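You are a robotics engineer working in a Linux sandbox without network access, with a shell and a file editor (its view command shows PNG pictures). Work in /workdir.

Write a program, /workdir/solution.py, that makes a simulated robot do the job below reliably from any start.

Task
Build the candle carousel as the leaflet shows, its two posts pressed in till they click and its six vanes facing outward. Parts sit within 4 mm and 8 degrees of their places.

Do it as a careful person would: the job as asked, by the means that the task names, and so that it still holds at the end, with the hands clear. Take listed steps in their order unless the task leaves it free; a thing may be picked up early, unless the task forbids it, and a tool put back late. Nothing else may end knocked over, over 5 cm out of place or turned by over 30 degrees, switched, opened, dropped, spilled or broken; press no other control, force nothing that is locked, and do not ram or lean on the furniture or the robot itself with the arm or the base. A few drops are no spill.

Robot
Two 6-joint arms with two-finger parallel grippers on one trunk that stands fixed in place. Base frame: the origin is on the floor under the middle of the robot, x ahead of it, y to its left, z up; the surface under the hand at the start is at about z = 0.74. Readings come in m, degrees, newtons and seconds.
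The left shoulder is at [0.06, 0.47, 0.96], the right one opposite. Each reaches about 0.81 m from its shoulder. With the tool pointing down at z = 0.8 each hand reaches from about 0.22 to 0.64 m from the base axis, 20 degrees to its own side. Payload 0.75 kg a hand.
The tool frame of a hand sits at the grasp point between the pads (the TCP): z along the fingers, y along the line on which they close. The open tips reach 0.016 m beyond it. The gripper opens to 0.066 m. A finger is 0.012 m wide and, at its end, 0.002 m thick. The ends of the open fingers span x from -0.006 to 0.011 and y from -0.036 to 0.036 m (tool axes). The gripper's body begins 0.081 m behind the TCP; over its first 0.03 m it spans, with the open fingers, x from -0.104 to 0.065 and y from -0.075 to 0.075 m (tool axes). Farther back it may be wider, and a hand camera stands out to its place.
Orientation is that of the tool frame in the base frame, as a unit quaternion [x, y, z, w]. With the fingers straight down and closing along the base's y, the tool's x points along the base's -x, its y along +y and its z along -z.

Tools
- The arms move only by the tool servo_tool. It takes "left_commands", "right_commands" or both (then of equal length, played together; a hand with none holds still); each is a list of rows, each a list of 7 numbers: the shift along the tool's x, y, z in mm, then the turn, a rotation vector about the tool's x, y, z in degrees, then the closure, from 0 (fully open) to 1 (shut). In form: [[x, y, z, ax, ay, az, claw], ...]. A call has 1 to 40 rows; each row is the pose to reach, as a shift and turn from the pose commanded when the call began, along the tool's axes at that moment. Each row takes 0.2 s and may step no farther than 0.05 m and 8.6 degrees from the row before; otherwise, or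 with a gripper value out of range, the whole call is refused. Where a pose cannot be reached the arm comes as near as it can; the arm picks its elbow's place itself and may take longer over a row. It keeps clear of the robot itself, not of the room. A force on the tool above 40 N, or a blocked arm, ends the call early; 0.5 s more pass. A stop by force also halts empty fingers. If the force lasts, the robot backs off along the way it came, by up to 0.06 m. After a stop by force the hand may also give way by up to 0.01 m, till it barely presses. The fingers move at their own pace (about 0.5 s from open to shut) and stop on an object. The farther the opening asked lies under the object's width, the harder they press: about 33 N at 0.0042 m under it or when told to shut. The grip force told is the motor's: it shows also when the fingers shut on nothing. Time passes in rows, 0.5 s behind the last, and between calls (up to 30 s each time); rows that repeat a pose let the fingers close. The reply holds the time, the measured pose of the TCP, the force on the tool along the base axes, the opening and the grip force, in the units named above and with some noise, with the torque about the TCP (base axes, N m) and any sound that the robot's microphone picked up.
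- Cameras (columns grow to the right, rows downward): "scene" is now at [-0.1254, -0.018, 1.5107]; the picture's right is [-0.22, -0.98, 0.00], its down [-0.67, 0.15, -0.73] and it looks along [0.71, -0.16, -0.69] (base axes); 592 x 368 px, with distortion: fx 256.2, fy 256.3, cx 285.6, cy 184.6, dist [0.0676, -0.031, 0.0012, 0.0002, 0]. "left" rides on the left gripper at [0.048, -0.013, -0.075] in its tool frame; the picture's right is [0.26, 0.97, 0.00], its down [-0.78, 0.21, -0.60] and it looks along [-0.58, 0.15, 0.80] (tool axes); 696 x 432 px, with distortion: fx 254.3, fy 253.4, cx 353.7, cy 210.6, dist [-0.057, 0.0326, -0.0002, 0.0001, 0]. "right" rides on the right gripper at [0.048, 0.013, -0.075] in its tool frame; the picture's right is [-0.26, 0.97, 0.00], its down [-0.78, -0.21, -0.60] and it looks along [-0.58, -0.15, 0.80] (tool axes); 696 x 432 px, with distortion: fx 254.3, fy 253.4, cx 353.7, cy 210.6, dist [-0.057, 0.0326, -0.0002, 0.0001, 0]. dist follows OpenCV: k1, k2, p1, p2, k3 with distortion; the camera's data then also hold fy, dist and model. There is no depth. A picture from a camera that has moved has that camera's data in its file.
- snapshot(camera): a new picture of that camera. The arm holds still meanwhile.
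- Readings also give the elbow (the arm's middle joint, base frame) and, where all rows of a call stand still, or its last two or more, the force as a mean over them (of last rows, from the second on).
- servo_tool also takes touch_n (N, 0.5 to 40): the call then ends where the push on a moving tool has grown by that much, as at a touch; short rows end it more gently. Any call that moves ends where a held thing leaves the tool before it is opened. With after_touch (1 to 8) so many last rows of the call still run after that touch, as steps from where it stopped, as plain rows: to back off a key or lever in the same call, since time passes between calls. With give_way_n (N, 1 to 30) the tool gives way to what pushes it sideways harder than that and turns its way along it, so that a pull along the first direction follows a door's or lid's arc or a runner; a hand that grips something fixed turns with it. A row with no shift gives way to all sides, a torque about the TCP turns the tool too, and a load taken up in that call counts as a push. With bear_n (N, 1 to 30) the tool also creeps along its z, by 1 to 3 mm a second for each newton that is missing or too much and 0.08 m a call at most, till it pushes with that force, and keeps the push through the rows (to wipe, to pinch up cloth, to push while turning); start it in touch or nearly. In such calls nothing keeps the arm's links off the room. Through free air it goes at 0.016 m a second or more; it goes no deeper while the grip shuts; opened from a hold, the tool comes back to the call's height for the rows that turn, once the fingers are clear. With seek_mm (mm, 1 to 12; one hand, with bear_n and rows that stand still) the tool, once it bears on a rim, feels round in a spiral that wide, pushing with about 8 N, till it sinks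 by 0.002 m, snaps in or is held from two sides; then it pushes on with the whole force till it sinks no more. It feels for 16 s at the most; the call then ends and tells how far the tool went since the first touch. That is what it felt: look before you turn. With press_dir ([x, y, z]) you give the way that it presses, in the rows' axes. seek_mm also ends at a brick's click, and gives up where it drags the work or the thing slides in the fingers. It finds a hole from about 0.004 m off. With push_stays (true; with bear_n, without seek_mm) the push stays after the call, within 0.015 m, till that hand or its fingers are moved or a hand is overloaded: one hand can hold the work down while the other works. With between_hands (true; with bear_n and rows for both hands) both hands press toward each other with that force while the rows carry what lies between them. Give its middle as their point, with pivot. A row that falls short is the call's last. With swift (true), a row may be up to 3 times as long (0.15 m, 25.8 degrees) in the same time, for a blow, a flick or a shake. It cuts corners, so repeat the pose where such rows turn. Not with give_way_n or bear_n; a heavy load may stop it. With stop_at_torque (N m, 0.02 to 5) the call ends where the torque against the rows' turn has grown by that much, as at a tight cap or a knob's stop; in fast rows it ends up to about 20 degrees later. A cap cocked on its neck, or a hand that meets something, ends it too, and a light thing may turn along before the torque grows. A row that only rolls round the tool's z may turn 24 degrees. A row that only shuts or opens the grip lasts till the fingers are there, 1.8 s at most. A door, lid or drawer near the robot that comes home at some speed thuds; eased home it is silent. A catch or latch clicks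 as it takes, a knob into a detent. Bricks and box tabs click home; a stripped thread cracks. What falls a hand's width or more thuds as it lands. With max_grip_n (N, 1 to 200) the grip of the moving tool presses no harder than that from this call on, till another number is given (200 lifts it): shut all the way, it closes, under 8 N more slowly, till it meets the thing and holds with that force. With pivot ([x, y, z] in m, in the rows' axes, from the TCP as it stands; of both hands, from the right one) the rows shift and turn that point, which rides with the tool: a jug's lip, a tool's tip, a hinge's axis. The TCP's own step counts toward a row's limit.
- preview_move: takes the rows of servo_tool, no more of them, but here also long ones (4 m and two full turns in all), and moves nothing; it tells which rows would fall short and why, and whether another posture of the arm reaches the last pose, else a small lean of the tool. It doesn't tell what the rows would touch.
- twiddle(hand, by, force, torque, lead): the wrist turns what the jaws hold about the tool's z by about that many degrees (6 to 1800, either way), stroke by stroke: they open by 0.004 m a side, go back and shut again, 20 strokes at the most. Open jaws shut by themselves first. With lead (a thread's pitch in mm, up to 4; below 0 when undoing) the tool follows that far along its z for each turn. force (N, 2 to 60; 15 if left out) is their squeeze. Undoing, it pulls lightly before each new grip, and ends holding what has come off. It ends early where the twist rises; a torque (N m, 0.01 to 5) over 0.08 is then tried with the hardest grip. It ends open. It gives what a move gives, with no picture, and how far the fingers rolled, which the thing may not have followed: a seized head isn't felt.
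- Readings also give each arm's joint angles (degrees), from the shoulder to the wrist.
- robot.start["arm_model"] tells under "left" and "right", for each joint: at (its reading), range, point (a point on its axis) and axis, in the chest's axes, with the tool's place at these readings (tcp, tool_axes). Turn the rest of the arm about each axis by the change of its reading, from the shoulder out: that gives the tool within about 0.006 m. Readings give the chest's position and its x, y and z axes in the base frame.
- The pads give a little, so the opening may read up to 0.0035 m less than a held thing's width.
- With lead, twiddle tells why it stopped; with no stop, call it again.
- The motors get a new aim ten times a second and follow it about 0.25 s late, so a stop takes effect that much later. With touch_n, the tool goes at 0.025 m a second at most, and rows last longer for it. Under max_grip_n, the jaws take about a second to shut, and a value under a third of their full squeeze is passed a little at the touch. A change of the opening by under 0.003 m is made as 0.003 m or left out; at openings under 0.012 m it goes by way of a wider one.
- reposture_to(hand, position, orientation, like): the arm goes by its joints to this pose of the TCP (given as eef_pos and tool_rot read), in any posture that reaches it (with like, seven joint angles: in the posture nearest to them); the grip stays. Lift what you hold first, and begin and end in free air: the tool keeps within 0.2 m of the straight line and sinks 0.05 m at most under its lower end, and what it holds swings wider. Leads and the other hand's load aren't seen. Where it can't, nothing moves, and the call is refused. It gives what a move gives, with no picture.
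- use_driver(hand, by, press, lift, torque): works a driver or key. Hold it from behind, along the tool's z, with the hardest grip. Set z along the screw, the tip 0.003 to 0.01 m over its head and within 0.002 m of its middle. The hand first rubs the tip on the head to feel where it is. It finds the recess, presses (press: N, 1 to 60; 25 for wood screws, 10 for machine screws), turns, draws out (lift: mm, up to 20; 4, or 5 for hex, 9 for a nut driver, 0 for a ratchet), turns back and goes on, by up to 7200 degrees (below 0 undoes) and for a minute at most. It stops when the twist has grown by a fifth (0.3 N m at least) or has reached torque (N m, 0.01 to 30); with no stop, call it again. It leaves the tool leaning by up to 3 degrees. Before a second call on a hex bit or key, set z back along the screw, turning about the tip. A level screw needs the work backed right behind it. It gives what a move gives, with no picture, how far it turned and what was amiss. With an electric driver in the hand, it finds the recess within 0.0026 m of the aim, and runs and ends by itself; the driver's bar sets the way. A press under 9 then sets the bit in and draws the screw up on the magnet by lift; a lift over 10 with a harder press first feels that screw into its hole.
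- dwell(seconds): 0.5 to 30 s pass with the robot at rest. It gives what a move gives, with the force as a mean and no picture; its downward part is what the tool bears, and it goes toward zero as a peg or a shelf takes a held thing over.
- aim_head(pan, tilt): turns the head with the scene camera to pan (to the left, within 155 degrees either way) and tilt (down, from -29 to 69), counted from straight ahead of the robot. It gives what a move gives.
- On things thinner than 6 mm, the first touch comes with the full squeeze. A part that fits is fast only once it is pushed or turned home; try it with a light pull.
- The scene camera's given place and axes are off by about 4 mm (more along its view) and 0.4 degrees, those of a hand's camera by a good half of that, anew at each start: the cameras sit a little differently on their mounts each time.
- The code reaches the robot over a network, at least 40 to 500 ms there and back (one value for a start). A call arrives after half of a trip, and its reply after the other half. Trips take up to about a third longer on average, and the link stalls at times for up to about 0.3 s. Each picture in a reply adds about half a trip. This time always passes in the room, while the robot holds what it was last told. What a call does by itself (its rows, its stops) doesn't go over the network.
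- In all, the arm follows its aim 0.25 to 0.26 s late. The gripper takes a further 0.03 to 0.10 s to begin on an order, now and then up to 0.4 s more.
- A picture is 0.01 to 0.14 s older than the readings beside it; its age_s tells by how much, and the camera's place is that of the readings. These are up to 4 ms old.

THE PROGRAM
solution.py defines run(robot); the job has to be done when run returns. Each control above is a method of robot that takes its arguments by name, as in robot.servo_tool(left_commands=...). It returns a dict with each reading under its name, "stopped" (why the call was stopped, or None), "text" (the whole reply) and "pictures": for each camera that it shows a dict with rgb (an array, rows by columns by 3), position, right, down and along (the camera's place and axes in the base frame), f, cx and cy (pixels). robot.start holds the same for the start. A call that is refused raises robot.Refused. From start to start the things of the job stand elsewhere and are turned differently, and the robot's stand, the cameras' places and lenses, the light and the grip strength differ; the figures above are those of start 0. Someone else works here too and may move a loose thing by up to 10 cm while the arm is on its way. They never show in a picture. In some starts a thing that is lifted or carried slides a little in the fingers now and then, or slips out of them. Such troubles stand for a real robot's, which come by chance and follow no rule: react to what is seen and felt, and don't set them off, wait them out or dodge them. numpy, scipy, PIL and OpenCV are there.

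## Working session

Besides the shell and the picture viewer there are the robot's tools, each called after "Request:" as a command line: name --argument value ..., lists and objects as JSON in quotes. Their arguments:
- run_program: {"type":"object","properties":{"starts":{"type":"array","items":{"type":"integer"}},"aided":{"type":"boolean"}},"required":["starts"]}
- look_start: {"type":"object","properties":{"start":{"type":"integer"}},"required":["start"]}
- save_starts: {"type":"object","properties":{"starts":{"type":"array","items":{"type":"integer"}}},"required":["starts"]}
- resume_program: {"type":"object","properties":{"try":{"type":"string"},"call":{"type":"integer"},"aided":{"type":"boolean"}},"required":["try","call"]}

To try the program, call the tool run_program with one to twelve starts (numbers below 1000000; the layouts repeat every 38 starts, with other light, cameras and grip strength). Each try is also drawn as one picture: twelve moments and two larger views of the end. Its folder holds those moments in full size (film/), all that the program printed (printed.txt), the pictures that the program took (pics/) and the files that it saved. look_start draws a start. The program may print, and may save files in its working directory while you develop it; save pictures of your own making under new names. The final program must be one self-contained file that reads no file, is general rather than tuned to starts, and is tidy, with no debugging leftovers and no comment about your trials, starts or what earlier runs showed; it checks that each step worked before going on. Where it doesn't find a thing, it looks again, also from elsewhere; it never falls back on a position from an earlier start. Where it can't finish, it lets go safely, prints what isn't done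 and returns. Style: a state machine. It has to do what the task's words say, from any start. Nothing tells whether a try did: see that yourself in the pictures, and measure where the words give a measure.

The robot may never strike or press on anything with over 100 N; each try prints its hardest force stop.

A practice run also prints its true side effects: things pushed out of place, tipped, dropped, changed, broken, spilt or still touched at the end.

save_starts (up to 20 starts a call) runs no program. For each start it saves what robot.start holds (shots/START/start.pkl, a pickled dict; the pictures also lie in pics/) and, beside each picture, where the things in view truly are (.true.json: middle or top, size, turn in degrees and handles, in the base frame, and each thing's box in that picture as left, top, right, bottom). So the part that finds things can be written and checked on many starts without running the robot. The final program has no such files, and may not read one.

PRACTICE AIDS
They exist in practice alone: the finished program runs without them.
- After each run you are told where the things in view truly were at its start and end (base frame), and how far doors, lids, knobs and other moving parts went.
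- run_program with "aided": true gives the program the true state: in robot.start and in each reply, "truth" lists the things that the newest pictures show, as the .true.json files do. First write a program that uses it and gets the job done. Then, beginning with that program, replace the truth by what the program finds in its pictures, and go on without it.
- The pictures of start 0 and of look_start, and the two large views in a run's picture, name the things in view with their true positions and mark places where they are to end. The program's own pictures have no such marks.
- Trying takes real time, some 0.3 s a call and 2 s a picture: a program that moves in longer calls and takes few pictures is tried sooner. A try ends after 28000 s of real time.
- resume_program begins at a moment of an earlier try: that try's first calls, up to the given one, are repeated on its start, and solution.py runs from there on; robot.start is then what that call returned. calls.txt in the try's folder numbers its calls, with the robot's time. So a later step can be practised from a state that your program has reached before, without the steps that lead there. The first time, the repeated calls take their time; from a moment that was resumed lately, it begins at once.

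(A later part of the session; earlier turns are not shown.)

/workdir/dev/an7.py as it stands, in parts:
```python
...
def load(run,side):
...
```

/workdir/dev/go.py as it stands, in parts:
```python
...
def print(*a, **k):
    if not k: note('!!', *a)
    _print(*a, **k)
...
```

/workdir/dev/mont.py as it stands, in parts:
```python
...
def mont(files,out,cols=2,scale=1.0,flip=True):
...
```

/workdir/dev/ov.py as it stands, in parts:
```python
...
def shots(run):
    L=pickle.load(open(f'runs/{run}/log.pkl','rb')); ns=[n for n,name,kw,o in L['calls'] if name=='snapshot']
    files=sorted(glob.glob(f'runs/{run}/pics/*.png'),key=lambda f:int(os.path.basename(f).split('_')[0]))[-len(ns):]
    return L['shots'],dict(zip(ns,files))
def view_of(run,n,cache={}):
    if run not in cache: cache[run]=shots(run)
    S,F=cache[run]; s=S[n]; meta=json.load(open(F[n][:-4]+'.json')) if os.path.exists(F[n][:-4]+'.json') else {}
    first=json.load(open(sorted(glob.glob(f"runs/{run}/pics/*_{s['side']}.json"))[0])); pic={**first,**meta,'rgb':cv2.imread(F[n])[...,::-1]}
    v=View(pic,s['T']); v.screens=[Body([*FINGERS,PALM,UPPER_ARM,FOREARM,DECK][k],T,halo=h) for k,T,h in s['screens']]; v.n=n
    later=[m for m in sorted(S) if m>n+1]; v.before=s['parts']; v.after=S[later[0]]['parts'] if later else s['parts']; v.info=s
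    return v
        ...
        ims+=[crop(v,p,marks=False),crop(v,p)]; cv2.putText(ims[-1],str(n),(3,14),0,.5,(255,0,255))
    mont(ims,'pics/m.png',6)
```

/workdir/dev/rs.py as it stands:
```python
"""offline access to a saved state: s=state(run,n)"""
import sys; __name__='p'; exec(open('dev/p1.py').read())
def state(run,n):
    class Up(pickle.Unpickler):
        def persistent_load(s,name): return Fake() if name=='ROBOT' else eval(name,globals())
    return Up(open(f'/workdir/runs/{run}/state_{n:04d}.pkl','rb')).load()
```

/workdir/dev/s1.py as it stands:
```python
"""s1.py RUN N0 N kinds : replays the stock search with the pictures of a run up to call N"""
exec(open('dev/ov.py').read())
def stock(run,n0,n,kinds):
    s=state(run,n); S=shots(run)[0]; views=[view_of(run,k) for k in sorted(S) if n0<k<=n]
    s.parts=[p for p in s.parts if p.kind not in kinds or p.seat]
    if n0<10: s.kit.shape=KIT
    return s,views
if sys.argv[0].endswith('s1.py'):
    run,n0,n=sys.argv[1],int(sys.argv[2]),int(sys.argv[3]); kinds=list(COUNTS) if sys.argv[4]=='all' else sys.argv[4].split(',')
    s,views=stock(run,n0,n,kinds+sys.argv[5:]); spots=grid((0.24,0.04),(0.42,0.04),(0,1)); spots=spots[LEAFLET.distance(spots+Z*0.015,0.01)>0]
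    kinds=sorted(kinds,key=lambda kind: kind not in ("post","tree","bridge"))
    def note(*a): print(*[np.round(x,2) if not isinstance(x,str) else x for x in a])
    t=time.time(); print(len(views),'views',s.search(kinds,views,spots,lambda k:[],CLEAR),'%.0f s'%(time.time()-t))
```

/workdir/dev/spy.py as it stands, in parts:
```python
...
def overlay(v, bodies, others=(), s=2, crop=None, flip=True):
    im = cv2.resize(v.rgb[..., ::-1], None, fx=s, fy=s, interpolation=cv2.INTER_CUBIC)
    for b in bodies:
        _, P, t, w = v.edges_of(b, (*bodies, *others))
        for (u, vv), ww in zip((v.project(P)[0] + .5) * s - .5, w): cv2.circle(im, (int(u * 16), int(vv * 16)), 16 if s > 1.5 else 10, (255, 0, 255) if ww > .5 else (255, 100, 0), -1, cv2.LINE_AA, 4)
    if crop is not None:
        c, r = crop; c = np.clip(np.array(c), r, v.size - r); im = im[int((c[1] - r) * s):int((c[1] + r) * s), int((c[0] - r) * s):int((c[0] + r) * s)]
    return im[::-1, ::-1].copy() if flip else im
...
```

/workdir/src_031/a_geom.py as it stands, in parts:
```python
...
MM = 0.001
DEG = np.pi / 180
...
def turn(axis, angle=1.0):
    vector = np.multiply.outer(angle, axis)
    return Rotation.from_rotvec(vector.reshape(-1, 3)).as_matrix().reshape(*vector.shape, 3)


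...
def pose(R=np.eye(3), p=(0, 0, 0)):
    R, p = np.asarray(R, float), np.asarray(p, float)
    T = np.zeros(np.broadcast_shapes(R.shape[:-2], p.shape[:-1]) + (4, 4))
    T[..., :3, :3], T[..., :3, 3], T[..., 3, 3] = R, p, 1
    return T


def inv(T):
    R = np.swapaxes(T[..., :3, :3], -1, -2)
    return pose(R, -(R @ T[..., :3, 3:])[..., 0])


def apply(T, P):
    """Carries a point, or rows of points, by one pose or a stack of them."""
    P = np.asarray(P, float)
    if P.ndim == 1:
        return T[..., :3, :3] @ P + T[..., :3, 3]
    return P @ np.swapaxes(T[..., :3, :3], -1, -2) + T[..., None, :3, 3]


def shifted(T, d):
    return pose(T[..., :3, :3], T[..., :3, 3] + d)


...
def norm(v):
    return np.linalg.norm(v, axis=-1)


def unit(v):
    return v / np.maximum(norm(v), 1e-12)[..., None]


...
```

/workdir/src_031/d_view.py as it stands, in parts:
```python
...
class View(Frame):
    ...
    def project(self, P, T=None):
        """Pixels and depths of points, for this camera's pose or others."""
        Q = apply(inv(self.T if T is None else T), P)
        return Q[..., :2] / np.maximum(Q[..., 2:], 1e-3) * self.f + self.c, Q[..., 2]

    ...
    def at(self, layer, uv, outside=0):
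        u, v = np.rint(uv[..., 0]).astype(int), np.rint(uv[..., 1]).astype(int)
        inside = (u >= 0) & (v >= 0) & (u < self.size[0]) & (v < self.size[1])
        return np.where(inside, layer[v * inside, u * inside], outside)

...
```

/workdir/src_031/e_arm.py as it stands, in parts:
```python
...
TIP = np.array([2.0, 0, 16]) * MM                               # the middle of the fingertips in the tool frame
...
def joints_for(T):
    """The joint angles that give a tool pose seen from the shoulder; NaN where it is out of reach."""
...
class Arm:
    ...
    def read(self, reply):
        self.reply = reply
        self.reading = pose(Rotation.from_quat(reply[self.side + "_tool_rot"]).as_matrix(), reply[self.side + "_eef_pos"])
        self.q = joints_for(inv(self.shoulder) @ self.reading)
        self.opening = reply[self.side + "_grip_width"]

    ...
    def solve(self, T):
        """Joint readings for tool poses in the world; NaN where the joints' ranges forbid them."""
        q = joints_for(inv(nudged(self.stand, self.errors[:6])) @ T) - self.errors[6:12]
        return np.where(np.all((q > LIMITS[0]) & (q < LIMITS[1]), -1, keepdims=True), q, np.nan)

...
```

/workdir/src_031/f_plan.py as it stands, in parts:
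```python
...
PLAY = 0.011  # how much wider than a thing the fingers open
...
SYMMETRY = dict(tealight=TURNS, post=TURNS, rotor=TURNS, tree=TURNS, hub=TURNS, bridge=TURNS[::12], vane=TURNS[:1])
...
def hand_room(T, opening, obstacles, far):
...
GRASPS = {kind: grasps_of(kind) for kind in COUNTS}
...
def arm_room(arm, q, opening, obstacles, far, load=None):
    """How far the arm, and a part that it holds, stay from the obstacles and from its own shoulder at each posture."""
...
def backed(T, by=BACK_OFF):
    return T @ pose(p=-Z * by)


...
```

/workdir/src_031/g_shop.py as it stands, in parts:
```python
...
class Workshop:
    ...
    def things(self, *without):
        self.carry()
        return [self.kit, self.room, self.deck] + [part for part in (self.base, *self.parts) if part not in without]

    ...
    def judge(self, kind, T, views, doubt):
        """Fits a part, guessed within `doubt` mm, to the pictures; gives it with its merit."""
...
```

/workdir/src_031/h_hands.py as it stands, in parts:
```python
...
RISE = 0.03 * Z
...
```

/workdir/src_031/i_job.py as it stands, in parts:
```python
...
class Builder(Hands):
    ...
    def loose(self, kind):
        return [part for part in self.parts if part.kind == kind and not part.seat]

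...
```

```bash
cd /workdir; export OMP_NUM_THREADS=1; cat dev/ov.py | head -30; cat > /tmp/t2.py <<'EOF'
exec(open('/workdir/dev/ov.py').read())
ims=[]
for run,n,kind in (('031_start93',1554,'vane'),('031_start107',1073,'vane'),('031_start50',1386,'vane'),('031_start47',768,'tree')):
    s=state(run,n); p=s.loose(kind)[0]; mid=apply(p.T,p.shape.middle)
    print(run,(p.T[:3,3]/MM).round(1),'x',p.T[:3,0].round(2),'z',p.T[:3,2].round(2),'mid',(mid/MM).round(), 'stand',[(a.stand[:3,3]/MM).round() for a in s.arms], 'low',apply(p.T,p.shape.corners)[:,2].min()/MM)
    S=shots(run)[0]; good=[]
    for k in sorted(S):
        if k<=n and any(kk==kind and norm((T-p.T)[:3,3])<.006 for kk,T in S[k]['parts']) or k<60:
            good.append((norm(S[k]['T'][:3,3]-mid)+ .3*(1-unit(mid-S[k]['T'][:3,3])@S[k]['T'][:3,2]),k))
    got=0
    for _,k in sorted(good)[:12]:
        v=view_of(run,k); c,d=v.project(mid)
        if d>0 and v.at(v.free,c,False) and got<3:
            r=int(np.clip(60*MM*v.f[0]/d,20,210)); got+=1
            ims.append(cv2.resize(overlay(v,[p],s.parts,s=300/2/r,crop=(c,r)),(300,300))); cv2.putText(ims[-1],f'{run[9:]} {k}',(3,14),0,.5,(255,255,0))
    while got<3: ims.append(np.zeros((300,300,3),np.uint8)); got+=1
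mont(ims,'pics/m.png',3)
EOF
python /tmp/t2.py 2>&1 | cut -c1-250
```

```text
"""ov.py RUN KIND N1 N2..: crops round the nearest part of a kind, raw and with the program's estimate (after that picture)"""
exec(open('dev/rs.py').read())
def shots(run):
    L=pickle.load(open(f'runs/{run}/log.pkl','rb')); ns=[n for n,name,kw,o in L['calls'] if name=='snapshot']
    files=sorted(glob.glob(f'runs/{run}/pics/*.png'),key=lambda f:int(os.path.basename(f).split('_')[0]))[-len(ns):]
    return L['shots'],dict(zip(ns,files))
def view_of(run,n,cache={}):
    if run not in cache: cache[run]=shots(run)
    S,F=cache[run]; s=S[n]; meta=json.load(open(F[n][:-4]+'.json')) if os.path.exists(F[n][:-4]+'.json') else {}
    first=json.load(open(sorted(glob.glob(f"runs/{run}/pics/*_{s['side']}.json"))[0])); pic={**first,**meta,'rgb':cv2.imread(F[n])[...,::-1]}
    v=View(pic,s['T']); v.screens=[Body([*FINGERS,PALM,UPPER_ARM,FOREARM,DECK][k],T,halo=h) for k,T,h in s['screens']]; v.n=n
    later=[m for m in sorted(S) if m>n+1]; v.before=s['parts']; v.after=S[later[0]]['parts'] if later else s['parts']; v.info=s
    return v
def crop(v,part,others=(),size=230,marks=True):
    c,d=v.project(apply(part.T,part.shape.middle)); r=int(np.clip(1.15*part.shape.radius*v.f[0]/d,20,200))
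    return cv2.resize(overlay(v,[part] if marks else [],others,s=size/2/r,crop=(c,r)),(size,size))
if sys.argv[0].endswith('ov.py'):
    run,kind=sys.argv[1:3]; ims=[]
    for n in map(int,sys.argv[3:]):
        v=view_of(run,n); p=Part(kind,min((T for k,T in v.before if k==kind),key=lambda T:norm(T[:3,3]-v.T[:3,3])))
        ims+=[crop(v,p,marks=False),crop(v,p)]; cv2.putText(ims[-1],str(n),(3,14),0,.5,(255,0,255))
    mont(ims,'pics/m.png',6)
031_start93 [-159.3 -343.7    3.8] x [0.99 0.1  0.11] z [-0.12  0.97  0.2 ] mid [-131. -323.   11.] stand [array([-418.,  528.,  210.]), array([-424., -412.,  210.])] low 0.13758912009672425
031_start107 [-166.2  -57.5    7. ] x [-0.76  0.63  0.18] z [ 0.64  0.77 -0.01] mid [-178.  -24.   12.] stand [array([-366.,  476.,  210.]), array([-370., -464.,  210.])] low -0.043274557375632024
031_start50 [ -35.9 -115.3    3.8] x [ 0.35 -0.93  0.11] z [0.91 0.36 0.19] mid [  -9. -138.   11.] stand [array([-419.,  428.,  210.]), array([-416., -512.,  210.])] low 0.12780110380568266
031_start47 [152.5 266.5  10.6] x [ 0.05 -0.01 -1.  ] z [-0.65 -0.76 -0.02] mid [136. 247.  10.] stand [array([-426.,  574.,  211.]), array([-428., -366.,  211.])] low -1.3557453460030164
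```

View /workdir/pics/m.png

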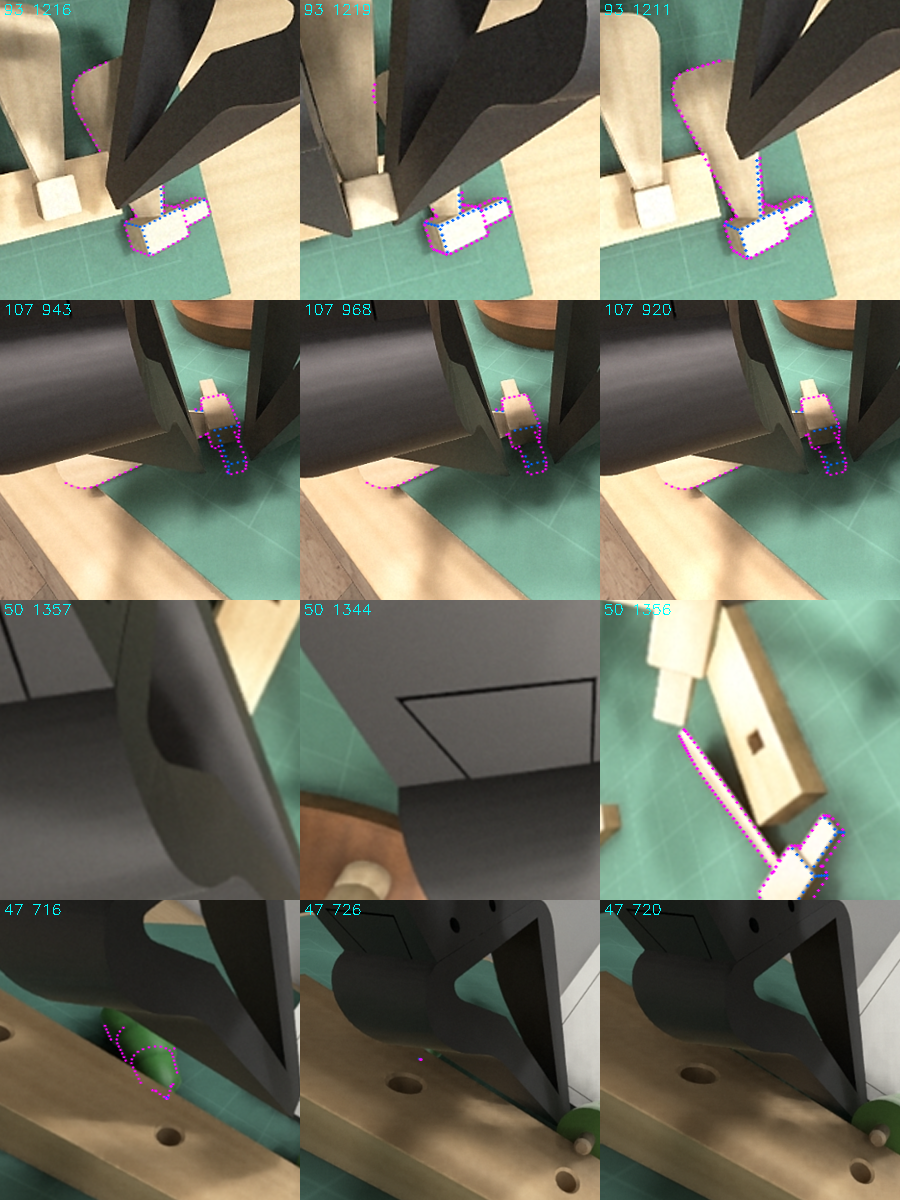

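```bash
cd /workdir; export OMP_NUM_THREADS=1; cat > /tmp/t3.py <<'EOF'
exec(open('/workdir/dev/rs.py').read())
for run,n,kind,flip in (('031_start93',1554,'vane',0),('031_start107',1073,'vane',1),('031_start50',1386,'vane',0),('031_start47',768,'tree',0)):
    s=state(run,n); p=s.loose(kind)[0]
    if flip: p.T=p.T@pose(p=Z*.026)@pose(turn(X,np.pi))@pose(p=-Z*.026)
    G=GRASPS[kind]; print('##',run,len(G.T))
    places=shifted(p.T,1.5*MM*Z)@SYMMETRY[kind]; T=(places[None]@G.T[:,None]).reshape(-1,4,4); W=np.repeat(G.width,len(places))+PLAY
    obs=s.things(p); rooms=np.array([hand_room(T,W,[b],.01) for b in obs]); r=rooms.min(0)
    for i in np.argsort(-r)[:14]:
        out=[]
        for a in s.arms:
            q=a.solve(np.stack([T[i],backed(T[i],.02),backed(T[i]),shifted(T[i],RISE)]))
            raw=joints_for(inv(a.stand)@T[i])/DEG
            out.append((arm_room(a,q,W[i],obs,.01)/MM).round(1).tolist() if np.isfinite(q).all() else 'IK'+str(raw.round()))
        b=obs[rooms[:,i].argmin()]
        print('%.1f'%(r[i]/MM),getattr(b,'kind',obs.index(b)),(apply(inv(p.T)@T[i],TIP)/MM).round(),'z',T[i][:3,2].round(1),'x',T[i][:3,0].round(1),*out)
EOF
python /tmp/t3.py 2>&1 | cut -c1-230
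```

```text
## 031_start93 162
6.6 0 [51.  1. 28.] z [ 0.4  0.6 -0.7] x [ 0.9 -0.1  0.4] IK[nan nan nan nan nan nan] IK[ -8.  25. 144. 101.  44.  74.]
5.9 0 [52.  1. 27.] z [ 0.7  0.6 -0.5] x [-0.7  0.3 -0.6] IK[nan nan nan nan nan nan] IK[  -6.   34.  154.  136.   65. -139.]
3.9 1 [48.  1. 27.] z [-0.6  0.4 -0.7] x [-0.8 -0.5  0.4] IK[nan nan nan nan nan nan] [3.9, 0.4, -1.2, 10.0]
2.4 0 [0. 1. 7.] z [ 0.1  0.  -1. ] x [-0.1  1.   0. ] IK[nan nan nan nan nan nan] IK[ 15.  13. 143.   1.  18.  98.]
2.4 0 [0. 1. 7.] z [ 0.1  0.  -1. ] x [ 0.1 -1.  -0. ] IK[nan nan nan nan nan nan] IK[ 16.  13. 142.   1.  19. -81.]
1.0 0 [33.  1. 28.] z [ 0.4  0.6 -0.7] x [ 0.9 -0.1  0.4] IK[nan nan nan nan nan nan] IK[-10.  25. 148. 102.  45.  69.]
1.0 0 [33.  1. 28.] z [ 0.4  0.6 -0.7] x [-0.9  0.1 -0.4] IK[nan nan nan nan nan nan] IK[ -10.   25.  147.  102.   45. -109.]
0.7 0 [0. 1. 8.] z [ 0.1  0.4 -0.9] x [-0.1  0.9  0.4] IK[nan nan nan nan nan nan] IK[ -1.  16. 142.  53.  28.  33.]
0.7 0 [0. 1. 8.] z [ 0.1  0.4 -0.9] x [ 0.1 -0.9 -0.4] IK[nan nan nan nan nan nan] IK[  -0.   16.  143.   53.   28. -146.]
0.2 0 [ 0. -2. 31.] z [ 0.1 -0.5 -0.9] x [-0.   0.9 -0.5] IK[nan nan nan nan nan nan] [0.2, 10.0, 10.0, 10.0]
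0.1 0 [34.  1. 27.] z [ 0.7  0.6 -0.5] x [-0.7  0.3 -0.6] IK[nan nan nan nan nan nan] IK[  -8.   36.  157.  136.   68. -143.]
-0.1 0 [ 0. -3. 30.] z [ 0.2 -0.6 -0.8] x [ 0.  -0.8  0.6] IK[nan nan nan nan nan nan] [-0.1, 10.0, 10.0, 10.0]
-0.1 0 [ 0. -3. 30.] z [ 0.2 -0.6 -0.8] x [-0.   0.8 -0.6] IK[nan nan nan nan nan nan] IK[ 45.  27. 127. -40.  56. 163.]
-0.3 0 [0. 1. 9.] z [ 0.   0.7 -0.7] x [ 0.2 -0.7 -0.7] IK[nan nan nan nan nan nan] [-0.3, 10.0, 10.0, 10.0]
## 031_start107 162
3.5 0 [ 0.  0. 35.] z [-0.   0.2 -1. ] x [0.7 0.7 0.2] IK[nan nan nan nan nan nan] IK[ 59.  34. 101.  15.  35. 178.]
2.7 2 [ 0. -1. 32.] z [ 0.2  0.5 -0.9] x [-0.6 -0.6 -0.5] IK[nan nan nan nan nan nan] IK[ 61.  29. 117.  52.   5. -37.]
2.3 0 [0. 1. 6.] z [-0.   0.2 -1. ] x [0.7 0.7 0.2] IK[-67.  70.  29.   4.  95.  63.] IK[ 59.  38.  94.  14.  39. 179.]
-1.4 vane [0. 1. 6.] z [-0.   0.2 -1. ] x [-0.7 -0.7 -0.2] IK[ -66.   69.   31.    4.   94. -116.] [-1.4, -5.9, -3.4, -3.1]
-3.3 vane [49.  1. 27.] z [-0.1 -0.5 -0.9] x [-0.9  0.5 -0.1] [-3.3, -0.1, -3.8, -5.0] IK[ 69.  69.  32.  -2. 107. 101.]
-3.5 vane [0. 1. 8.] z [-0.3 -0.  -1. ] x [ 0.6  0.8 -0.2] [-3.5, -0.6, -2.1, -5.0] IK[  58.   50.   70.   12.   71. -179.]
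-3.9 vane [0. 1. 8.] z [-0.3 -0.  -1. ] x [-0.6 -0.8  0.2] [-3.9, -0.2, -7.1, -6.0] [-3.9, -0.2, -7.1, -6.0]
-4.3 vane [ 0. -1. 34.] z [ 0.1  0.4 -0.9] x [-0.6 -0.7 -0.3] IK[nan nan nan nan nan nan] [-4.3, -0.8, -3.9, -5.6]
-4.6 1 [ 0. -4.  8.] z [ 0.  -0.2  1. ] x [-0.7 -0.7 -0.2] IK[nan nan nan nan nan nan] IK[nan nan nan nan nan nan]
-4.6 vane [ 0.  0. 35.] z [-0.   0.2 -1. ] x [-0.7 -0.7 -0.2] IK[nan nan nan nan nan nan] [-4.6, -5.1, -6.2, -2.1]
-5.5 vane [31.  1. 27.] z [-0.1 -0.5 -0.9] x [-0.9  0.5 -0.1] [-5.5, -1.5, -6.0, -1.0] IK[ 68.  67.  37.  -3. 105.  99.]
-6.1 vane [32.  1. 27.] z [-0.4 -0.3 -0.9] x [-0.8  0.6  0.2] [-6.1, -2.6, -11.3, -6.5] [-6.1, -2.6, -11.3, -6.5]
-6.1 vane [50.  1. 27.] z [-0.4 -0.3 -0.9] x [ 0.8 -0.6 -0.2] IK[-58.  46.  79. -35.  60. 179.] [-6.1, 0.3, 6.7, 6.7]
-6.1 vane [50.  1. 27.] z [-0.4 -0.3 -0.9] x [-0.8  0.6  0.2] [-6.1, -3.3, -12.2, -6.8] [-6.1, -3.3, -12.2, -6.8]
## 031_start50 162
0.7 0 [48.  1. 27.] z [ 0.3  0.7 -0.7] x [ 0.7 -0.6 -0.4] IK[nan nan nan nan nan nan] IK[ 30.  41. 102.  97.  29. 176.]
0.3 0 [48.  1. 27.] z [ 0.3  0.7 -0.7] x [-0.7  0.6  0.4] IK[nan nan nan nan nan nan] [0.3, 8.7, 10.0, 10.0]
-0.1 0 [49.  1. 28.] z [ 0.5  0.5 -0.8] x [-0.5  0.8  0.2] IK[nan nan nan nan nan nan] IK[ 39.  37. 104. 116.   4. -15.]
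-0.6 0 [49.  1. 28.] z [ 0.5  0.5 -0.8] x [ 0.5 -0.8 -0.2] IK[nan nan nan nan nan nan] IK[ 39.  37. 104. 117.   3. 164.]
-1.2 0 [50.  1. 28.] z [ 0.6  0.1 -0.8] x [-0.3  0.9 -0.1] IK[nan nan nan nan nan nan] IK[ 48.  40.  98. -70.  23. 178.]
-1.2 vane [0. 1. 9.] z [ 0.6  0.2 -0.7] x [-0.7 -0.3 -0.7] IK[nan nan nan nan nan nan] [-1.2, -6.1, 10.0, -2.0]
-2.4 0 [50.  1. 28.] z [ 0.6  0.1 -0.8] x [ 0.3 -0.9  0.1] IK[nan nan nan nan nan nan] [-2.4, 7.4, 7.8, 7.4]
-3.0 0 [30.  1. 27.] z [ 0.3  0.7 -0.7] x [ 0.7 -0.6 -0.4] IK[nan nan nan nan nan nan] IK[ 32.  42. 101.  99.  28. 176.]
-3.0 0 [30.  1. 27.] z [ 0.3  0.7 -0.7] x [-0.7  0.6  0.4] IK[nan nan nan nan nan nan] [-3.0, 4.1, 10.0, 10.0]
-3.5 0 [51.  1. 28.] z [ 0.7 -0.2 -0.7] x [-0.1  0.9 -0.4] IK[nan nan nan nan nan nan] IK[ 55.  48.  85. -64.  50. 175.]
-3.5 0 [0. 1. 8.] z [ 0.4  0.  -0.9] x [0.9 0.4 0.4] IK[nan nan nan nan nan nan] [-2.3, 3.4, -5.9, -2.9]
-3.6 0 [31.  1. 28.] z [ 0.5  0.5 -0.8] x [-0.5  0.8  0.2] IK[nan nan nan nan nan nan] IK[ 41.  38. 102. 120.   2. -18.]
-3.8 0 [0. 1. 9.] z [ 0.6  0.2 -0.7] x [0.7 0.3 0.7] IK[nan nan nan nan nan nan] [-3.8, 3.4, 10.0, 9.0]
-4.0 0 [31.  1. 28.] z [ 0.5  0.5 -0.8] x [ 0.5 -0.8 -0.2] IK[nan nan nan nan nan nan] IK[ 42.  38. 102. 121.   2. 161.]
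## 031_start47 105
4.5 0 [ 4.  0. 13.] z [ 0. -0. -1.] x [-0.6 -0.8 -0. ] IK[nan nan nan nan nan nan] IK[nan nan nan nan nan nan]
4.5 0 [ 3.  0. 15.] z [-0.2 -0.3 -0.9] x [ 0.6  0.7 -0.3] IK[nan nan nan nan nan nan] IK[nan nan nan nan nan nan]
4.3 1 [ 3.  0. 14.] z [-0.1 -0.1 -1. ] x [-0.6 -0.7  0.2] IK[nan nan nan nan nan nan] IK[nan nan nan nan nan nan]
4.0 0 [ 3.  0. 15.] z [-0.3 -0.4 -0.9] x [ 0.6  0.7 -0.5] IK[nan nan nan nan nan nan] IK[nan nan nan nan nan nan]
4.0 0 [ 3.  0. 15.] z [-0.3 -0.4 -0.9] x [-0.6 -0.7  0.5] IK[nan nan nan nan nan nan] IK[nan nan nan nan nan nan]
3.6 0 [ 2.  0. 16.] z [-0.4 -0.5 -0.8] x [-0.5 -0.6  0.6] IK[nan nan nan nan nan nan] IK[nan nan nan nan nan nan]
3.6 0 [ 2.  0. 16.] z [-0.4 -0.5 -0.8] x [ 0.5  0.6 -0.6] IK[nan nan nan nan nan nan] IK[nan nan nan nan nan nan]
3.6 0 [ 2.  0. 17.] z [-0.5 -0.6 -0.7] x [ 0.5  0.5 -0.8] IK[nan nan nan nan nan nan] IK[nan nan nan nan nan nan]
3.1 1 [ 3.  0. 15.] z [-0.2 -0.3 -0.9] x [-0.6 -0.7  0.3] IK[nan nan nan nan nan nan] IK[nan nan nan nan nan nan]
2.9 0 [ 3.  0. 12.] z [ 0.2  0.1 -1. ] x [-0.6 -0.8 -0.2] IK[nan nan nan nan nan nan] IK[nan nan nan nan nan nan]
2.3 0 [ 2.  0. 29.] z [-0.5 -0.6 -0.7] x [ 0.5  0.5 -0.8] IK[nan nan nan nan nan nan] IK[nan nan nan nan nan nan]
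2.3 1 [ 3.  0. 14.] z [-0.1 -0.1 -1. ] x [ 0.6  0.7 -0.2] IK[nan nan nan nan nan nan] IK[nan nan nan nan nan nan]
2.2 0 [ 2.  0. 28.] z [-0.4 -0.5 -0.8] x [-0.5 -0.6  0.6] IK[nan nan nan nan nan nan] IK[nan nan nan nan nan nan]
2.1 0 [ 3.  0. 11.] z [ 0.3  0.2 -0.9] x [-0.6 -0.7 -0.4] IK[nan nan nan nan nan nan] IK[nan nan nan nan nan nan]
```

```bash
cd /workdir; python dev/nv.py 031_start47 690 770 -v | cut -c1-200 | head -40; python dev/nv.py 031_start50 1200 1390 | cut -c1-330 | head -24
```

```text
#690 fetch:
fetch tree left 2.3 [100.4 215.2 9.3] [3.2 0 33.2] [0.6 0 -0.8] [0.7 0 -0.8]
 sees tree [-0.02 -0.18 -0.27 0.07 0.06 0] 0.78 90
 at 12 [-0.8 -0.1 -0.2]
 sees tree [0.29 -0.03 -0.32 -0.14 -0.09 0] 0.74 91
 at 0 [0.6 -1.8 -0.5]
 closed 14mm [0.1 -1.5 1.4 -0.1 -0.3 0.2]
 [700] servo_tool: stopped in row 4 (left hand): the held thing left the tool; the commanded pose is now the measured one
!! fetch: the left arm was stopped: stopped in row 4 (left hand): the held thing left the tool; the commanded pose is now the measured one
#700 mend:
!! mend: a tree slipped from the fingers
#702 mend:
#704 seek:
 admit tree 0.6 [152.5 266.5 10.6] [-0.7 -0.8 0]
 found [152.5 266.5 10.6] [-0.7 -0.8 0] [101.1 213 24.8]
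#713 fetch:
fetch tree left 5.7 [111.9 164.8 19.5] [3.3 -1.9 28.2] [0.7 -0.4 0.6] [0.5 -0.5 -0.8]
 sees tree [0.01 -0.18 0.05 -0.01 -0.23 0.23] 0.75 53
 at 12 [0.5 0.9 0.2]
 sees tree [-0.26 0.33 0.10 0.11 0.42 0.32] 0.75 39
 at 0 [-0.2 -1.5 2.2]
 at 12 [0.9 2.5 -0.4]
 sees tree [-0.04 -0.15 0.37 0.17 0.61 0.54] 0.74 42
 at 0 [-1.2 -0.3 0.6]
 closed 18mm [1.4 0.9 -0.1 -0.3 -0.6 -0.4]
 holds 0.73 18mm [4.2 -2.8 29.3] [0.72 -0.43 0.55]
deliver inf 5.2
meet 2.3 [-145.8 29.4 196.3] [-70.7 32 78.1 46.5 31.7 -15.2] [25.5 29.9 99.5 72.9 87.2 128.5]
 holds 0.78 18mm [4.6 -3.2 29.3] [0.73 -0.43 0.53]
 sees tree [-0.08 0.16 -0.17 -2.9 -0.49 0.79] 0.73 54
 at 12 [0.5 -0.6 -0.6]
 sees tree [-0.50 0.35 -0.42 -0.07 0.21 0.99] 0.76 55
 at 0 [0.2 0.3 0.8]
 closed 12mm [-1 0.1 -0.5 -0.1 -0.5 -1]
 holds 0.79 12mm [-0.89 -0.68 31.9] [-0.22 -0.25 -0.94]
deliver 0.7 inf
 above [1.6 -1.4 10.4] [-0.5 0.2 0.1 -0.1 -0.9 0] 0.8 [2.4 4.3 2] [-0.1 -0.1 -178.1]
 peck 0 3.5 [0.7 1.9 6]
 peck 0 3.5 [-0.6 2.1 5.8]

#1203 fetch: |fetch vane right 3.3 [33.5 -356.7 7.2][0 0 32.3][0 -0.5 -0.9]
!! fetch: a vane is not where it was
#1212 mend:
#1215 seek: | admit vane 0.8 [33.2 -369.9 -5.6] [0.4 0.8 0.6] | found [33.2 -369.9 -5.6] [0.4 0.8 0.6] [33.8 -356.3 7.7]
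#1224 fetch: |fetch vane right 2.1 [33.2 -369.9 -5.6][0 -2 29.4][-0.2 -0.2 -0.9] closed 11mm h0.79 | above [-1 [2.5 0.4 0.6 -0.4 2.9 -0.6][0.8 -1.3 -0.1][-3.4 -0.7 -119.9] p[0 0.3 1.4]^ p[0.4 0.1 -3.6] | engaged 8.1 push[0 -0.6 8][-0.1 -2.1 -4.9] push[1.6 0.4 5.5][0 -2.6 0.7] push[0.7 0.1 1.1][-0.7 -0.7 -2.3] | rests[24.3 -27.3 
#1271 fetch: |fetch vane right 5.5 [-191.8 -83.7 7.2][0 3 7.5][0.2 -0.2 -1] closed 6mm h0.87 h0.86 closed 11mm h0.79 | above [0.1 [-0.2 0 0.2 0.1 0.3 0.1][1.6 -1.7 0.3][-0.7 -3 -112.9] p[-0.7 -1 2.8]^ p[-1.1 1.2 3.2]^ p[-0.1 0.1 -2.7] push[0.1 -0.1 1.3][0.6 1.7 0.2] push[0.3 -0.1 1.2][0.3 1.3 0.2] | rests[-30.7 -6.2 142.8] m 0.8
#1329 fetch: |fetch vane right 6.8 [205.9 -280.8 7.4][47.4 1.3 26.7][0.7 -0.5 -0.6] closed 1mm h0.84 h0.86 closed 11mm h0.80 | above [-1.7 [1.8 -0.4 2.9 0.6 0.3 0][1.3 -2.3 0.2][-2.1 -2.5 -112.9] p[-0.9 -0.7 2.2]^ p[0 0.7 -3.3] push[-0.3 0.5 4.3][0.7 2 1.2] push[0.2 0.2 1.2][-0.2 -1.4 0.9] | rests[33.7 1.6 144.4] m 0.8 204  b[0.
#1386 fetch: |fetch vane left inf [-35.9 -115.3 3.8][3.8 0 24.8][-0.3 -0.9 0]
#1386 make_way:
!! make_way: no hand reaches a vane
#1386 mend:
#1388 fetch: |fetch vane left inf [-35.9 -115.3 3.8][3.8 0 24.8][-0.3 -0.9 0]
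#1388 make_way:
!! make_way: no hand reaches a vane
#1388 mend:
#1390 fetch:
#1390 make_way:
#1390 mend:
```

```bash
cd /workdir; for r in 102 93 67 107 76; do echo "## $r"; grep -B3 -A8 '^!! fetch: a [a-z]* \(is not\|escaped\)\|^!! inspect\|^!! take_stock' runs/031_start$r/notes.txt | grep '^fetch\|sees\|closed\|^!!\|found\|admit\|rests' | sed 's/  */ /g' | cut -c1-150 | head -22; done; python - <<'EOF'
import pickle
s=pickle.load(open('/workdir/shots/0/start.pkl','rb'))
print([j['range'] for j in s['arm_model']['left']['joints']] if 'joints' in s['arm_model']['left'] else s['arm_model']['left'])
EOF
```

```text
## 102
fetch vane right 3.224 [ -95.23 -287. 3.44] [ 0. -1. 30.7] [ 0. 0.77 -0.64] [ 0.14 -0.13 -0.98]
 sees vane [-0.22 0.89 0.02 -0.56 0.35 1.63] 0.43 100
!! fetch: a vane is not where it was
 admit vane 0.633 [ 1. -30.37 145.9 ] [-0. -0.02 1. ]
 found [ 1. -30.37 145.9 ] [-0. -0.02 1. ] [ -95.45 -286.12 3.45]
 rests [ 0.04 0.19 0.62 -0.68 -0.02 -0.07] 0.72 234 [ 0.27 35.56 142.21] [-0.03 3.83 57.17] base (np.float64(0.84), 321) [ 0.72 1.45 0.09 -0.06 0.04 0
 rests [ 0.19 -0.92 -2.03 -1.25 0.65 1.25] 0.19 198 [ 0.53 -31.45 143.19] [ 0.56 4.4 57.12] base (np.float64(0.84), 320) [ 0.72 1.45 0.09 -0.06 0.04 0
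!! inspect: a vane did not stay where it was put
 admit vane 0.804 [ -92.22 -284.7 7.56] [-1. 0.05 -0.01]
## 93
fetch vane right 0.961 [ -77.4 -171.12 -1.85] [-0.87 0. 23.08] [-0.17 0. -0.98] [ 0.24 0.12 -0.96]
 sees vane [ 0.44 0.44 0.09 -0.59 0.07 0.21] 0.29 82
!! fetch: a vane is not where it was
 admit vane 0.597 [ -29.94 -299.28 -4.6 ] [-0.14 0.23 0.96]
 found [ -29.94 -299.28 -4.6 ] [-0.14 0.23 0.96] [ -76.95 -170.68 -1.76]
fetch vane right 2.023 [ -29.94 -299.28 -4.6 ] [ 0. 1. 30.] [ 0. 0.5 -0.87] [-0.36 -0.1 -0.93]
 sees vane [ 3.53 -0.19 -1.94 2.95 0.6 2.92] 0.38 70
!! fetch: a vane is not where it was
 admit vane 0.610 [ 5.78 -367.07 -6.6 ] [-0.18 -0.95 0.25]
## 67
fetch vane right 1.704 [-123.24 -336.99 3.2 ] [ 0. -1. 30.7] [ 0. 0.77 -0.64] [-0.07 -0.16 -0.99]
 sees vane [-0.07 0.73 -1.8 1.73 -3.05 0.62] 0.36 124
!! fetch: a vane is not where it was
 admit vane 0.650 [-121.83 -337.81 2.94] [-0.49 0.82 0.31]
 found [-121.83 -337.81 2.94] [-0.49 0.82 0.31] [-123.31 -336.25 1.4 ]
fetch vane right 2.049 [ 3.83 -379.6 -5.35] [ 0. -2. 29.4] [ 0. 0.64 -0.77] [ 0.19 -0.43 -0.88]
 sees vane [-0.18 -0.01 -0.96 1.47 -0.46 -0.17] 0.46 99
 closed 0.011 [ 0.52 0.27 1.33 -1.39 0.38 -0.17]
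!! fetch: a vane escaped the fingers
 admit vane 0.614 [ 17.76 -142.35 6.48] [-0. 1. 0.01]
 found [ 17.76 -142.35 6.48] [-0. 1. 0.01] [ 17.76 -140.81 6.98]
fetch vane right 6.127 [ 17.76 -142.35 6.48] [0. 2.6 8.5] [0. 0.87 0.5 ] [ 0.14 0.51 -0.85]
## 107
 sees vane [-0.04 0.09 0.13 -0.06 -0.12 -0.14] 0.54 62
 closed 0.000 [ 1.13 0.93 0.09 0.4 -0.18 -0.22]
!! fetch: a vane escaped the fingers
 admit vane 0.724 [-166.6 -57.54 6.78] [ 0.65 0.76 -0. ]
 found [-166.6 -57.54 6.78] [ 0.65 0.76 -0. ] [-166.34 -56.86 7.64]
fetch vane right 7.679 [-166.6 -57.54 6.78] [-0. -2.95 7.52] [-0. -0.98 0.17] [-0.02 0.24 -0.97]
 sees vane [-0.66 0.25 0.42 -0.73 -0.24 -0.66] 0.55 64
 closed 0.000 [ 0.78 2.28 0.7 1.15 -0.01 0.6 ]
!! fetch: a vane escaped the fingers
 admit vane 0.731 [-166.23 -57.23 7.22] [ 0.64 0.76 -0.02]
 found [-166.23 -57.23 7.22] [ 0.64 0.76 -0.02] [-167.16 -57.04 8.41]
fetch vane right 9.787 [-166.23 -57.23 7.22] [-0. -2.95 7.52] [-0. -0.98 0.17] [-0.02 0.21 -0.98]
 sees vane [-0.47 0. 0.39 -0.44 -0.52 -0.66] 0.58 62
 closed 0.000 [0.07 0.27 0.2 0.56 0.47 0.79]
!! fetch: a vane escaped the fingers
 admit vane 0.779 [-166.22 -57.53 6.95] [ 0.64 0.77 -0.01]
 found [-166.22 -57.53 6.95] [ 0.64 0.77 -0.01] [-166.68 -56.92 7.79]
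fetch vane right 10.698 [ -65.68 -163.58 2.12] [0. 2.95 6.48] [ 0. 0.98 -0.17] [ 0.22 0.63 -0.75]
 sees vane [-0.52 -0.09 0.4 2.31 0.93 0.48] 0.76 57
 closed 0.010 [ 0.81 1.31 0.67 -2.16 -1.27 -0.64]
!! fetch: a vane escaped the fingers
 admit vane 0.879 [ -64.93 -163.59 2.12] [0.3 0.45 0.84]
## 76
fetch tealight right 0.671 [-156.96 60.41 -0.21] [0. 0.26 9.03] [ 0. 0.26 -0.97] [ 0.18 0.19 -0.96]
 sees tealight [-0.25 0.76 0.03 0.49 -0.48 -0.01] 0.20 42
!! fetch: a tealight is not where it was
 admit tealight 0.761 [-97.89 101.24 0.14] [-0.01 0.01 1. ]
 found [-97.89 101.24 0.14] [-0.01 0.01 1. ] [-157.21 61.17 -0.19]
fetch tealight right 0.924 [-97.89 101.24 0.14] [-0.22 -0.13 9.03] [-0.22 -0.13 -0.97] [ 0.17 0.19 -0.97]
!! take_stock: a vane is not found
 admit vane 0.723 [-168.57 -331.11 5.18] [-0.98 -0.2 0.07]
fetch vane right 9.135 [-168.57 -331.11 5.18] [50. 2.65 27.4 ] [0. 0.88 0.47] [-0.51 -0.1 -0.85]
{'at': [42.49, 15.19, 0.0, 80.64, -0.05, 84.85, 42.39], 'range': [[-175.0, 175.0], [-104.0, 70.0], [0.0, 0.0], [2.0, 178.0], [-175.0, 175.0], [-105.0, 126.0], [-175.0, 175.0]], 'point': [[0.06, 0.47, -0.0481], [0.06, 0.47, 0.0], [0.06, 0.47, 0.0], [0.1603, 0.3781, 0.2739], [0.3071, 0.2437, 0.2536], [0.3804, 0.1765, 0.2434], [0.3796, 0.1774, 0.1387]], 'axis': [[0.0, 0.0, -1.0], [0.6755, 0.7374, 0.0], [0.0, 0.0, 0.0], [0.6755, 0.7374, 0.0], [-0.7336, 0.672, 0.1016], [0.6755, 0.7373, 0.0009], [0.0082, -0.0087, 0.9999]], 'slides': [False, False, False, False, False, False, False], 'tcp': [0.3789, 0.1782, 0.0437], 'tool_axes': [[-1.0, 0.001, 0.0074], [0.0011, 1.0, 0.0087], [-0.0074, 0.0087, -0.9999]]}
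```

```bash
cd /workdir; export OMP_NUM_THREADS=1; ls runs/031_start93 | grep -v state | head; cat > dev/vf.py <<'EOF'
"""vf.py PREFIX: the vanes of the first stock-taking against the truth, and the merit of their flips"""
exec(open('dev/s1.py').read().split("if sys.argv[0]")[0])
FLIP=pose(p=Z*.026)@pose(turn(X,np.pi))@pose(p=-Z*.026)
def truth(layout):
    out=[]
    for f in glob.glob(f'shots/{layout}/**/*.true.json',recursive=True):
        d=json.load(open(f)); d=d if isinstance(d,list) else d.get('things',d)
        for t in d:
            if 'carousel vane' in t['name'] and not any(norm(np.array(t['middle'])-o)<.002 for o in out): out.append(np.array(t['middle']))
    return np.array(out)
for d in sorted(glob.glob(f'runs/{sys.argv[1]}*'))[int(sys.argv[2])::2]:
    run=d[5:]; ns=[int(f[-8:-4]) for f in sorted(glob.glob(d+'/state_*.pkl'))]; n=[k for k in ns if k>10][0]
    s=state(run,n); vs=s.loose('vane'); s,views=stock(run,0,n,['vane']); tr=truth(int(run.split('start')[1])%38)
    out=[]
    for p in vs:
        mid=apply(inv(s.deck.T)@p.T,p.shape.middle); e=norm(tr-mid).min()/MM
        a,b=s.judge('vane',p.T,views,3)[0],s.judge('vane',p.T@FLIP,views,3)[0]
        out.append('%.0fmm %.2f/%.2f'%(e,a,b))
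    print(run,len(views),' | '.join(out),flush=True)
EOF
(python dev/vf.py 031 0 > /tmp/a.txt 2>&1 & python dev/vf.py 031 1 > /tmp/b.txt 2>&1; wait); cat /tmp/a.txt /tmp/b.txt | cut -c1-200 | tail -20
```

```text
calls.txt
film
film.png
log.pkl
notes.txt
pics
printed.txt
solution.py
Traceback (most recent call last):
  File "/workdir/dev/vf.py", line 13, in <module>
    s=state(run,n); vs=s.loose('vane'); s,views=stock(run,0,n,['vane']); tr=truth(int(run.split('start')[1])%38)
                                                                            ~~~~~^^^^^^^^^^^^^^^^^^^^^^^^^^^^^^^
  File "/workdir/dev/vf.py", line 9, in truth
    if 'carousel vane' in t['name'] and not any(norm(np.array(t['middle'])-o)<.002 for o in out): out.append(np.array(t['middle']))
                                                                                                                      ~^^^^^^^^^^
KeyError: 'middle'
Traceback (most recent call last):
  File "/workdir/dev/vf.py", line 13, in <module>
    s=state(run,n); vs=s.loose('vane'); s,views=stock(run,0,n,['vane']); tr=truth(int(run.split('start')[1])%38)
                                                                            ~~~~~^^^^^^^^^^^^^^^^^^^^^^^^^^^^^^^
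  File "/workdir/dev/vf.py", line 9, in truth
    if 'carousel vane' in t['name'] and not any(norm(np.array(t['middle'])-o)<.002 for o in out): out.append(np.array(t['middle']))
                                                                                                                      ~^^^^^^^^^^
KeyError: 'middle'
```

```bash
cd /workdir; python - <<'EOF'
import glob,json
f=glob.glob('/workdir/shots/17/**/*.true.json',recursive=True); print(f)
d=json.load(open(f[0])); d=d if isinstance(d,list) else d.get('things',d)
for t in d:
    if 'vane' in t['name']: print(str(t)[:230])
EOF
```

```text
['/workdir/shots/17/pics/000_scene.true.json', '/workdir/shots/17/pics/000_right.true.json', '/workdir/shots/17/pics/000_left.true.json']
{'name': 'vane hub', 'centre': [0.495, 0.117, 0.768], 'size': [0.086, 0.085, 0.038], 'yaw': -90.0, 'tilt': 0, 'foot_top_z': [0.749, 0.787], 'box': [257, 143, 281, 163]}
{'name': 'carousel vane', 'centre': [0.383, -0.225, 0.763], 'size': [0.074, 0.033, 0.036], 'yaw': 149.0, 'tilt': 7, 'foot_top_z': [0.742, 0.785], 'box': [355, 171, 371, 189]}
{'name': 'carousel vane', 'centre': [0.349, -0.381, 0.759], 'size': [0.074, 0.033, 0.036], 'yaw': 6.0, 'tilt': 79, 'foot_top_z': [0.736, 0.783], 'box': [402, 182, 419, 204]}
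{'name': 'carousel vane', 'centre': [0.371, -0.338, 0.767], 'size': [0.074, 0.033, 0.036], 'yaw': 0.0, 'tilt': 2, 'foot_top_z': [0.748, 0.786], 'box': [393, 175, 403, 196]}
{'name': 'carousel vane', 'centre': [0.511, -0.216, 0.761], 'size': [0.074, 0.033, 0.036], 'yaw': 141.0, 'tilt': 90, 'foot_top_z': [0.739, 0.783], 'box': [353, 147, 367, 162]}
{'name': 'carousel vane', 'centre': [0.453, -0.436, 0.75], 'size': [0.074, 0.033, 0.036], 'yaw': 169.0, 'tilt': 79, 'foot_top_z': [0.727, 0.774], 'box': [414, 164, 426, 181]}
{'name': 'carousel vane', 'centre': [0.32, -0.106, 0.761], 'size': [0.074, 0.033, 0.036], 'yaw': 40.0, 'tilt': 90, 'foot_top_z': [0.739, 0.783], 'box': [318, 186, 340, 206]}
```

```bash
cd /workdir; export OMP_NUM_THREADS=1; sed -i "s/t\['middle'\]/t['centre']/g" dev/vf.py; (python dev/vf.py 031 0 > /tmp/a.txt 2>&1 & python dev/vf.py 031 1 > /tmp/b.txt 2>&1; wait); cat /tmp/a.txt /tmp/b.txt | cut -c1-200 | tail -20
```

```text
031_start102 26 3mm 0.89/0.80 | 2mm 0.92/0.79 | 3mm 0.89/0.77 | 2mm 0.87/0.75 | 3mm 0.81/0.70 | 3mm 0.70/0.64
031_start47 18 8mm 0.87/0.83 | 9mm 0.87/0.85 | 9mm 0.86/0.74 | 10mm 0.84/0.78 | 10mm 0.85/0.73 | 9mm 0.78/0.68
031_start67 18 6mm 0.80/0.68 | 8mm 0.83/0.74 | 8mm 0.84/0.75 | 10mm 0.83/0.70 | 8mm 0.78/0.77 | 10mm 0.72/0.63
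031_start78 18 4mm 0.88/0.82 | 4mm 0.86/0.76 | 4mm 0.87/0.78 | 4mm 0.83/0.74 | 4mm 0.80/0.70 | 4mm 0.82/0.69
031_start93 18 4mm 0.89/0.76 | 3mm 0.89/0.81 | 3mm 0.87/0.79 | 3mm 0.83/0.74 | 4mm 0.83/0.69 | 11mm 0.65/0.67
031_start107 26 4mm 0.81/0.74 | 4mm 0.81/0.73 | 4mm 0.77/0.67 | 4mm 0.78/0.63 | 15mm 0.71/0.82 | 4mm 0.66/0.61
031_start50 18 3mm 0.87/0.78 | 4mm 0.84/0.74 | 4mm 0.81/0.72 | 4mm 0.76/0.64 | 5mm 0.73/0.66 | 4mm 0.69/0.61
031_start76 26 5mm 0.88/0.78 | 4mm 0.88/0.74 | 4mm 0.81/0.71 | 3mm 0.85/0.70 | 3mm 0.79/0.70
031_start81 18 5mm 0.87/0.79 | 6mm 0.89/0.80 | 6mm 0.87/0.80 | 4mm 0.87/0.76 | 5mm 0.87/0.75 | 4mm 0.78/0.71
031_start95 26 4mm 0.80/0.70 | 4mm 0.79/0.69 | 5mm 0.65/0.56 | 4mm 0.68/0.60 | 10mm 0.80/0.66 | 4mm 0.67/0.58
```

```bash
cd /workdir; cat src/a_geom.py | sed -n 1,95p
```

```text
import collections
import contextlib
import functools
import itertools

import cv2
import numpy as np
from scipy.spatial import ConvexHull
from scipy.spatial.transform import Rotation

# ----------------------------------------------------------------------------- poses

MM = 0.001
DEG = np.pi / 180
X, Y, Z = np.eye(3)
DOWN = np.diag([-1.0, 1.0, -1.0])


def turn(axis, angle=1.0):
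    vector = np.multiply.outer(angle, axis)
    return Rotation.from_rotvec(vector.reshape(-1, 3)).as_matrix().reshape(*vector.shape, 3)


def turn_of(R):
    return Rotation.from_matrix(R.reshape(-1, 3, 3)).as_rotvec().reshape(R.shape[:-1])


def euler(order, *angles):
    return functools.reduce(np.matmul, (turn(np.eye(3)["XYZ".index(k)], a) for k, a in zip(order, angles)))


def pose(R=np.eye(3), p=(0, 0, 0)):
    R, p = np.asarray(R, float), np.asarray(p, float)
    T = np.zeros(np.broadcast_shapes(R.shape[:-2], p.shape[:-1]) + (4, 4))
    T[..., :3, :3], T[..., :3, 3], T[..., 3, 3] = R, p, 1
    return T


def inv(T):
    R = np.swapaxes(T[..., :3, :3], -1, -2)
    return pose(R, -(R @ T[..., :3, 3:])[..., 0])


def apply(T, P):
    """Carries a point, or rows of points, by one pose or a stack of them."""
    P = np.asarray(P, float)
    if P.ndim == 1:
        return T[..., :3, :3] @ P + T[..., :3, 3]
    return P @ np.swapaxes(T[..., :3, :3], -1, -2) + T[..., None, :3, 3]


def shifted(T, d):
    return pose(T[..., :3, :3], T[..., :3, 3] + d)


def nudged(T, d):
    """Shifts a pose by d[:3] and turns it by d[3:] about its own origin, in outer axes."""
    return pose(turn(d[..., 3:]) @ T[..., :3, :3], T[..., :3, 3] + d[..., :3])


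def gap(T, T0):
    """The nudge that leads from T0 to T."""
    turned = turn_of(T[..., :3, :3] @ np.swapaxes(T0[..., :3, :3], -1, -2))
    return np.concatenate([T[..., :3, 3] - T0[..., :3, 3], turned], -1)


def about(point, R):
    return pose(R, point - R @ point)


def norm(v):
    return np.linalg.norm(v, axis=-1)


def unit(v):
    return v / np.maximum(norm(v), 1e-12)[..., None]


def angle(a, b):
    return np.arccos(np.clip(np.sum(unit(a) * unit(b), -1), -1, 1))


def yaw_of(T):
    return np.arctan2(T[..., 1, 0], T[..., 0, 0])


def wrapped(value, period):
    return (value + period / 2) % period - period / 2


def aligning(a, b):
    """The least turn that lays direction a on direction b."""
    return turn(unit(np.cross(a, b)) * angle(a, b))
```

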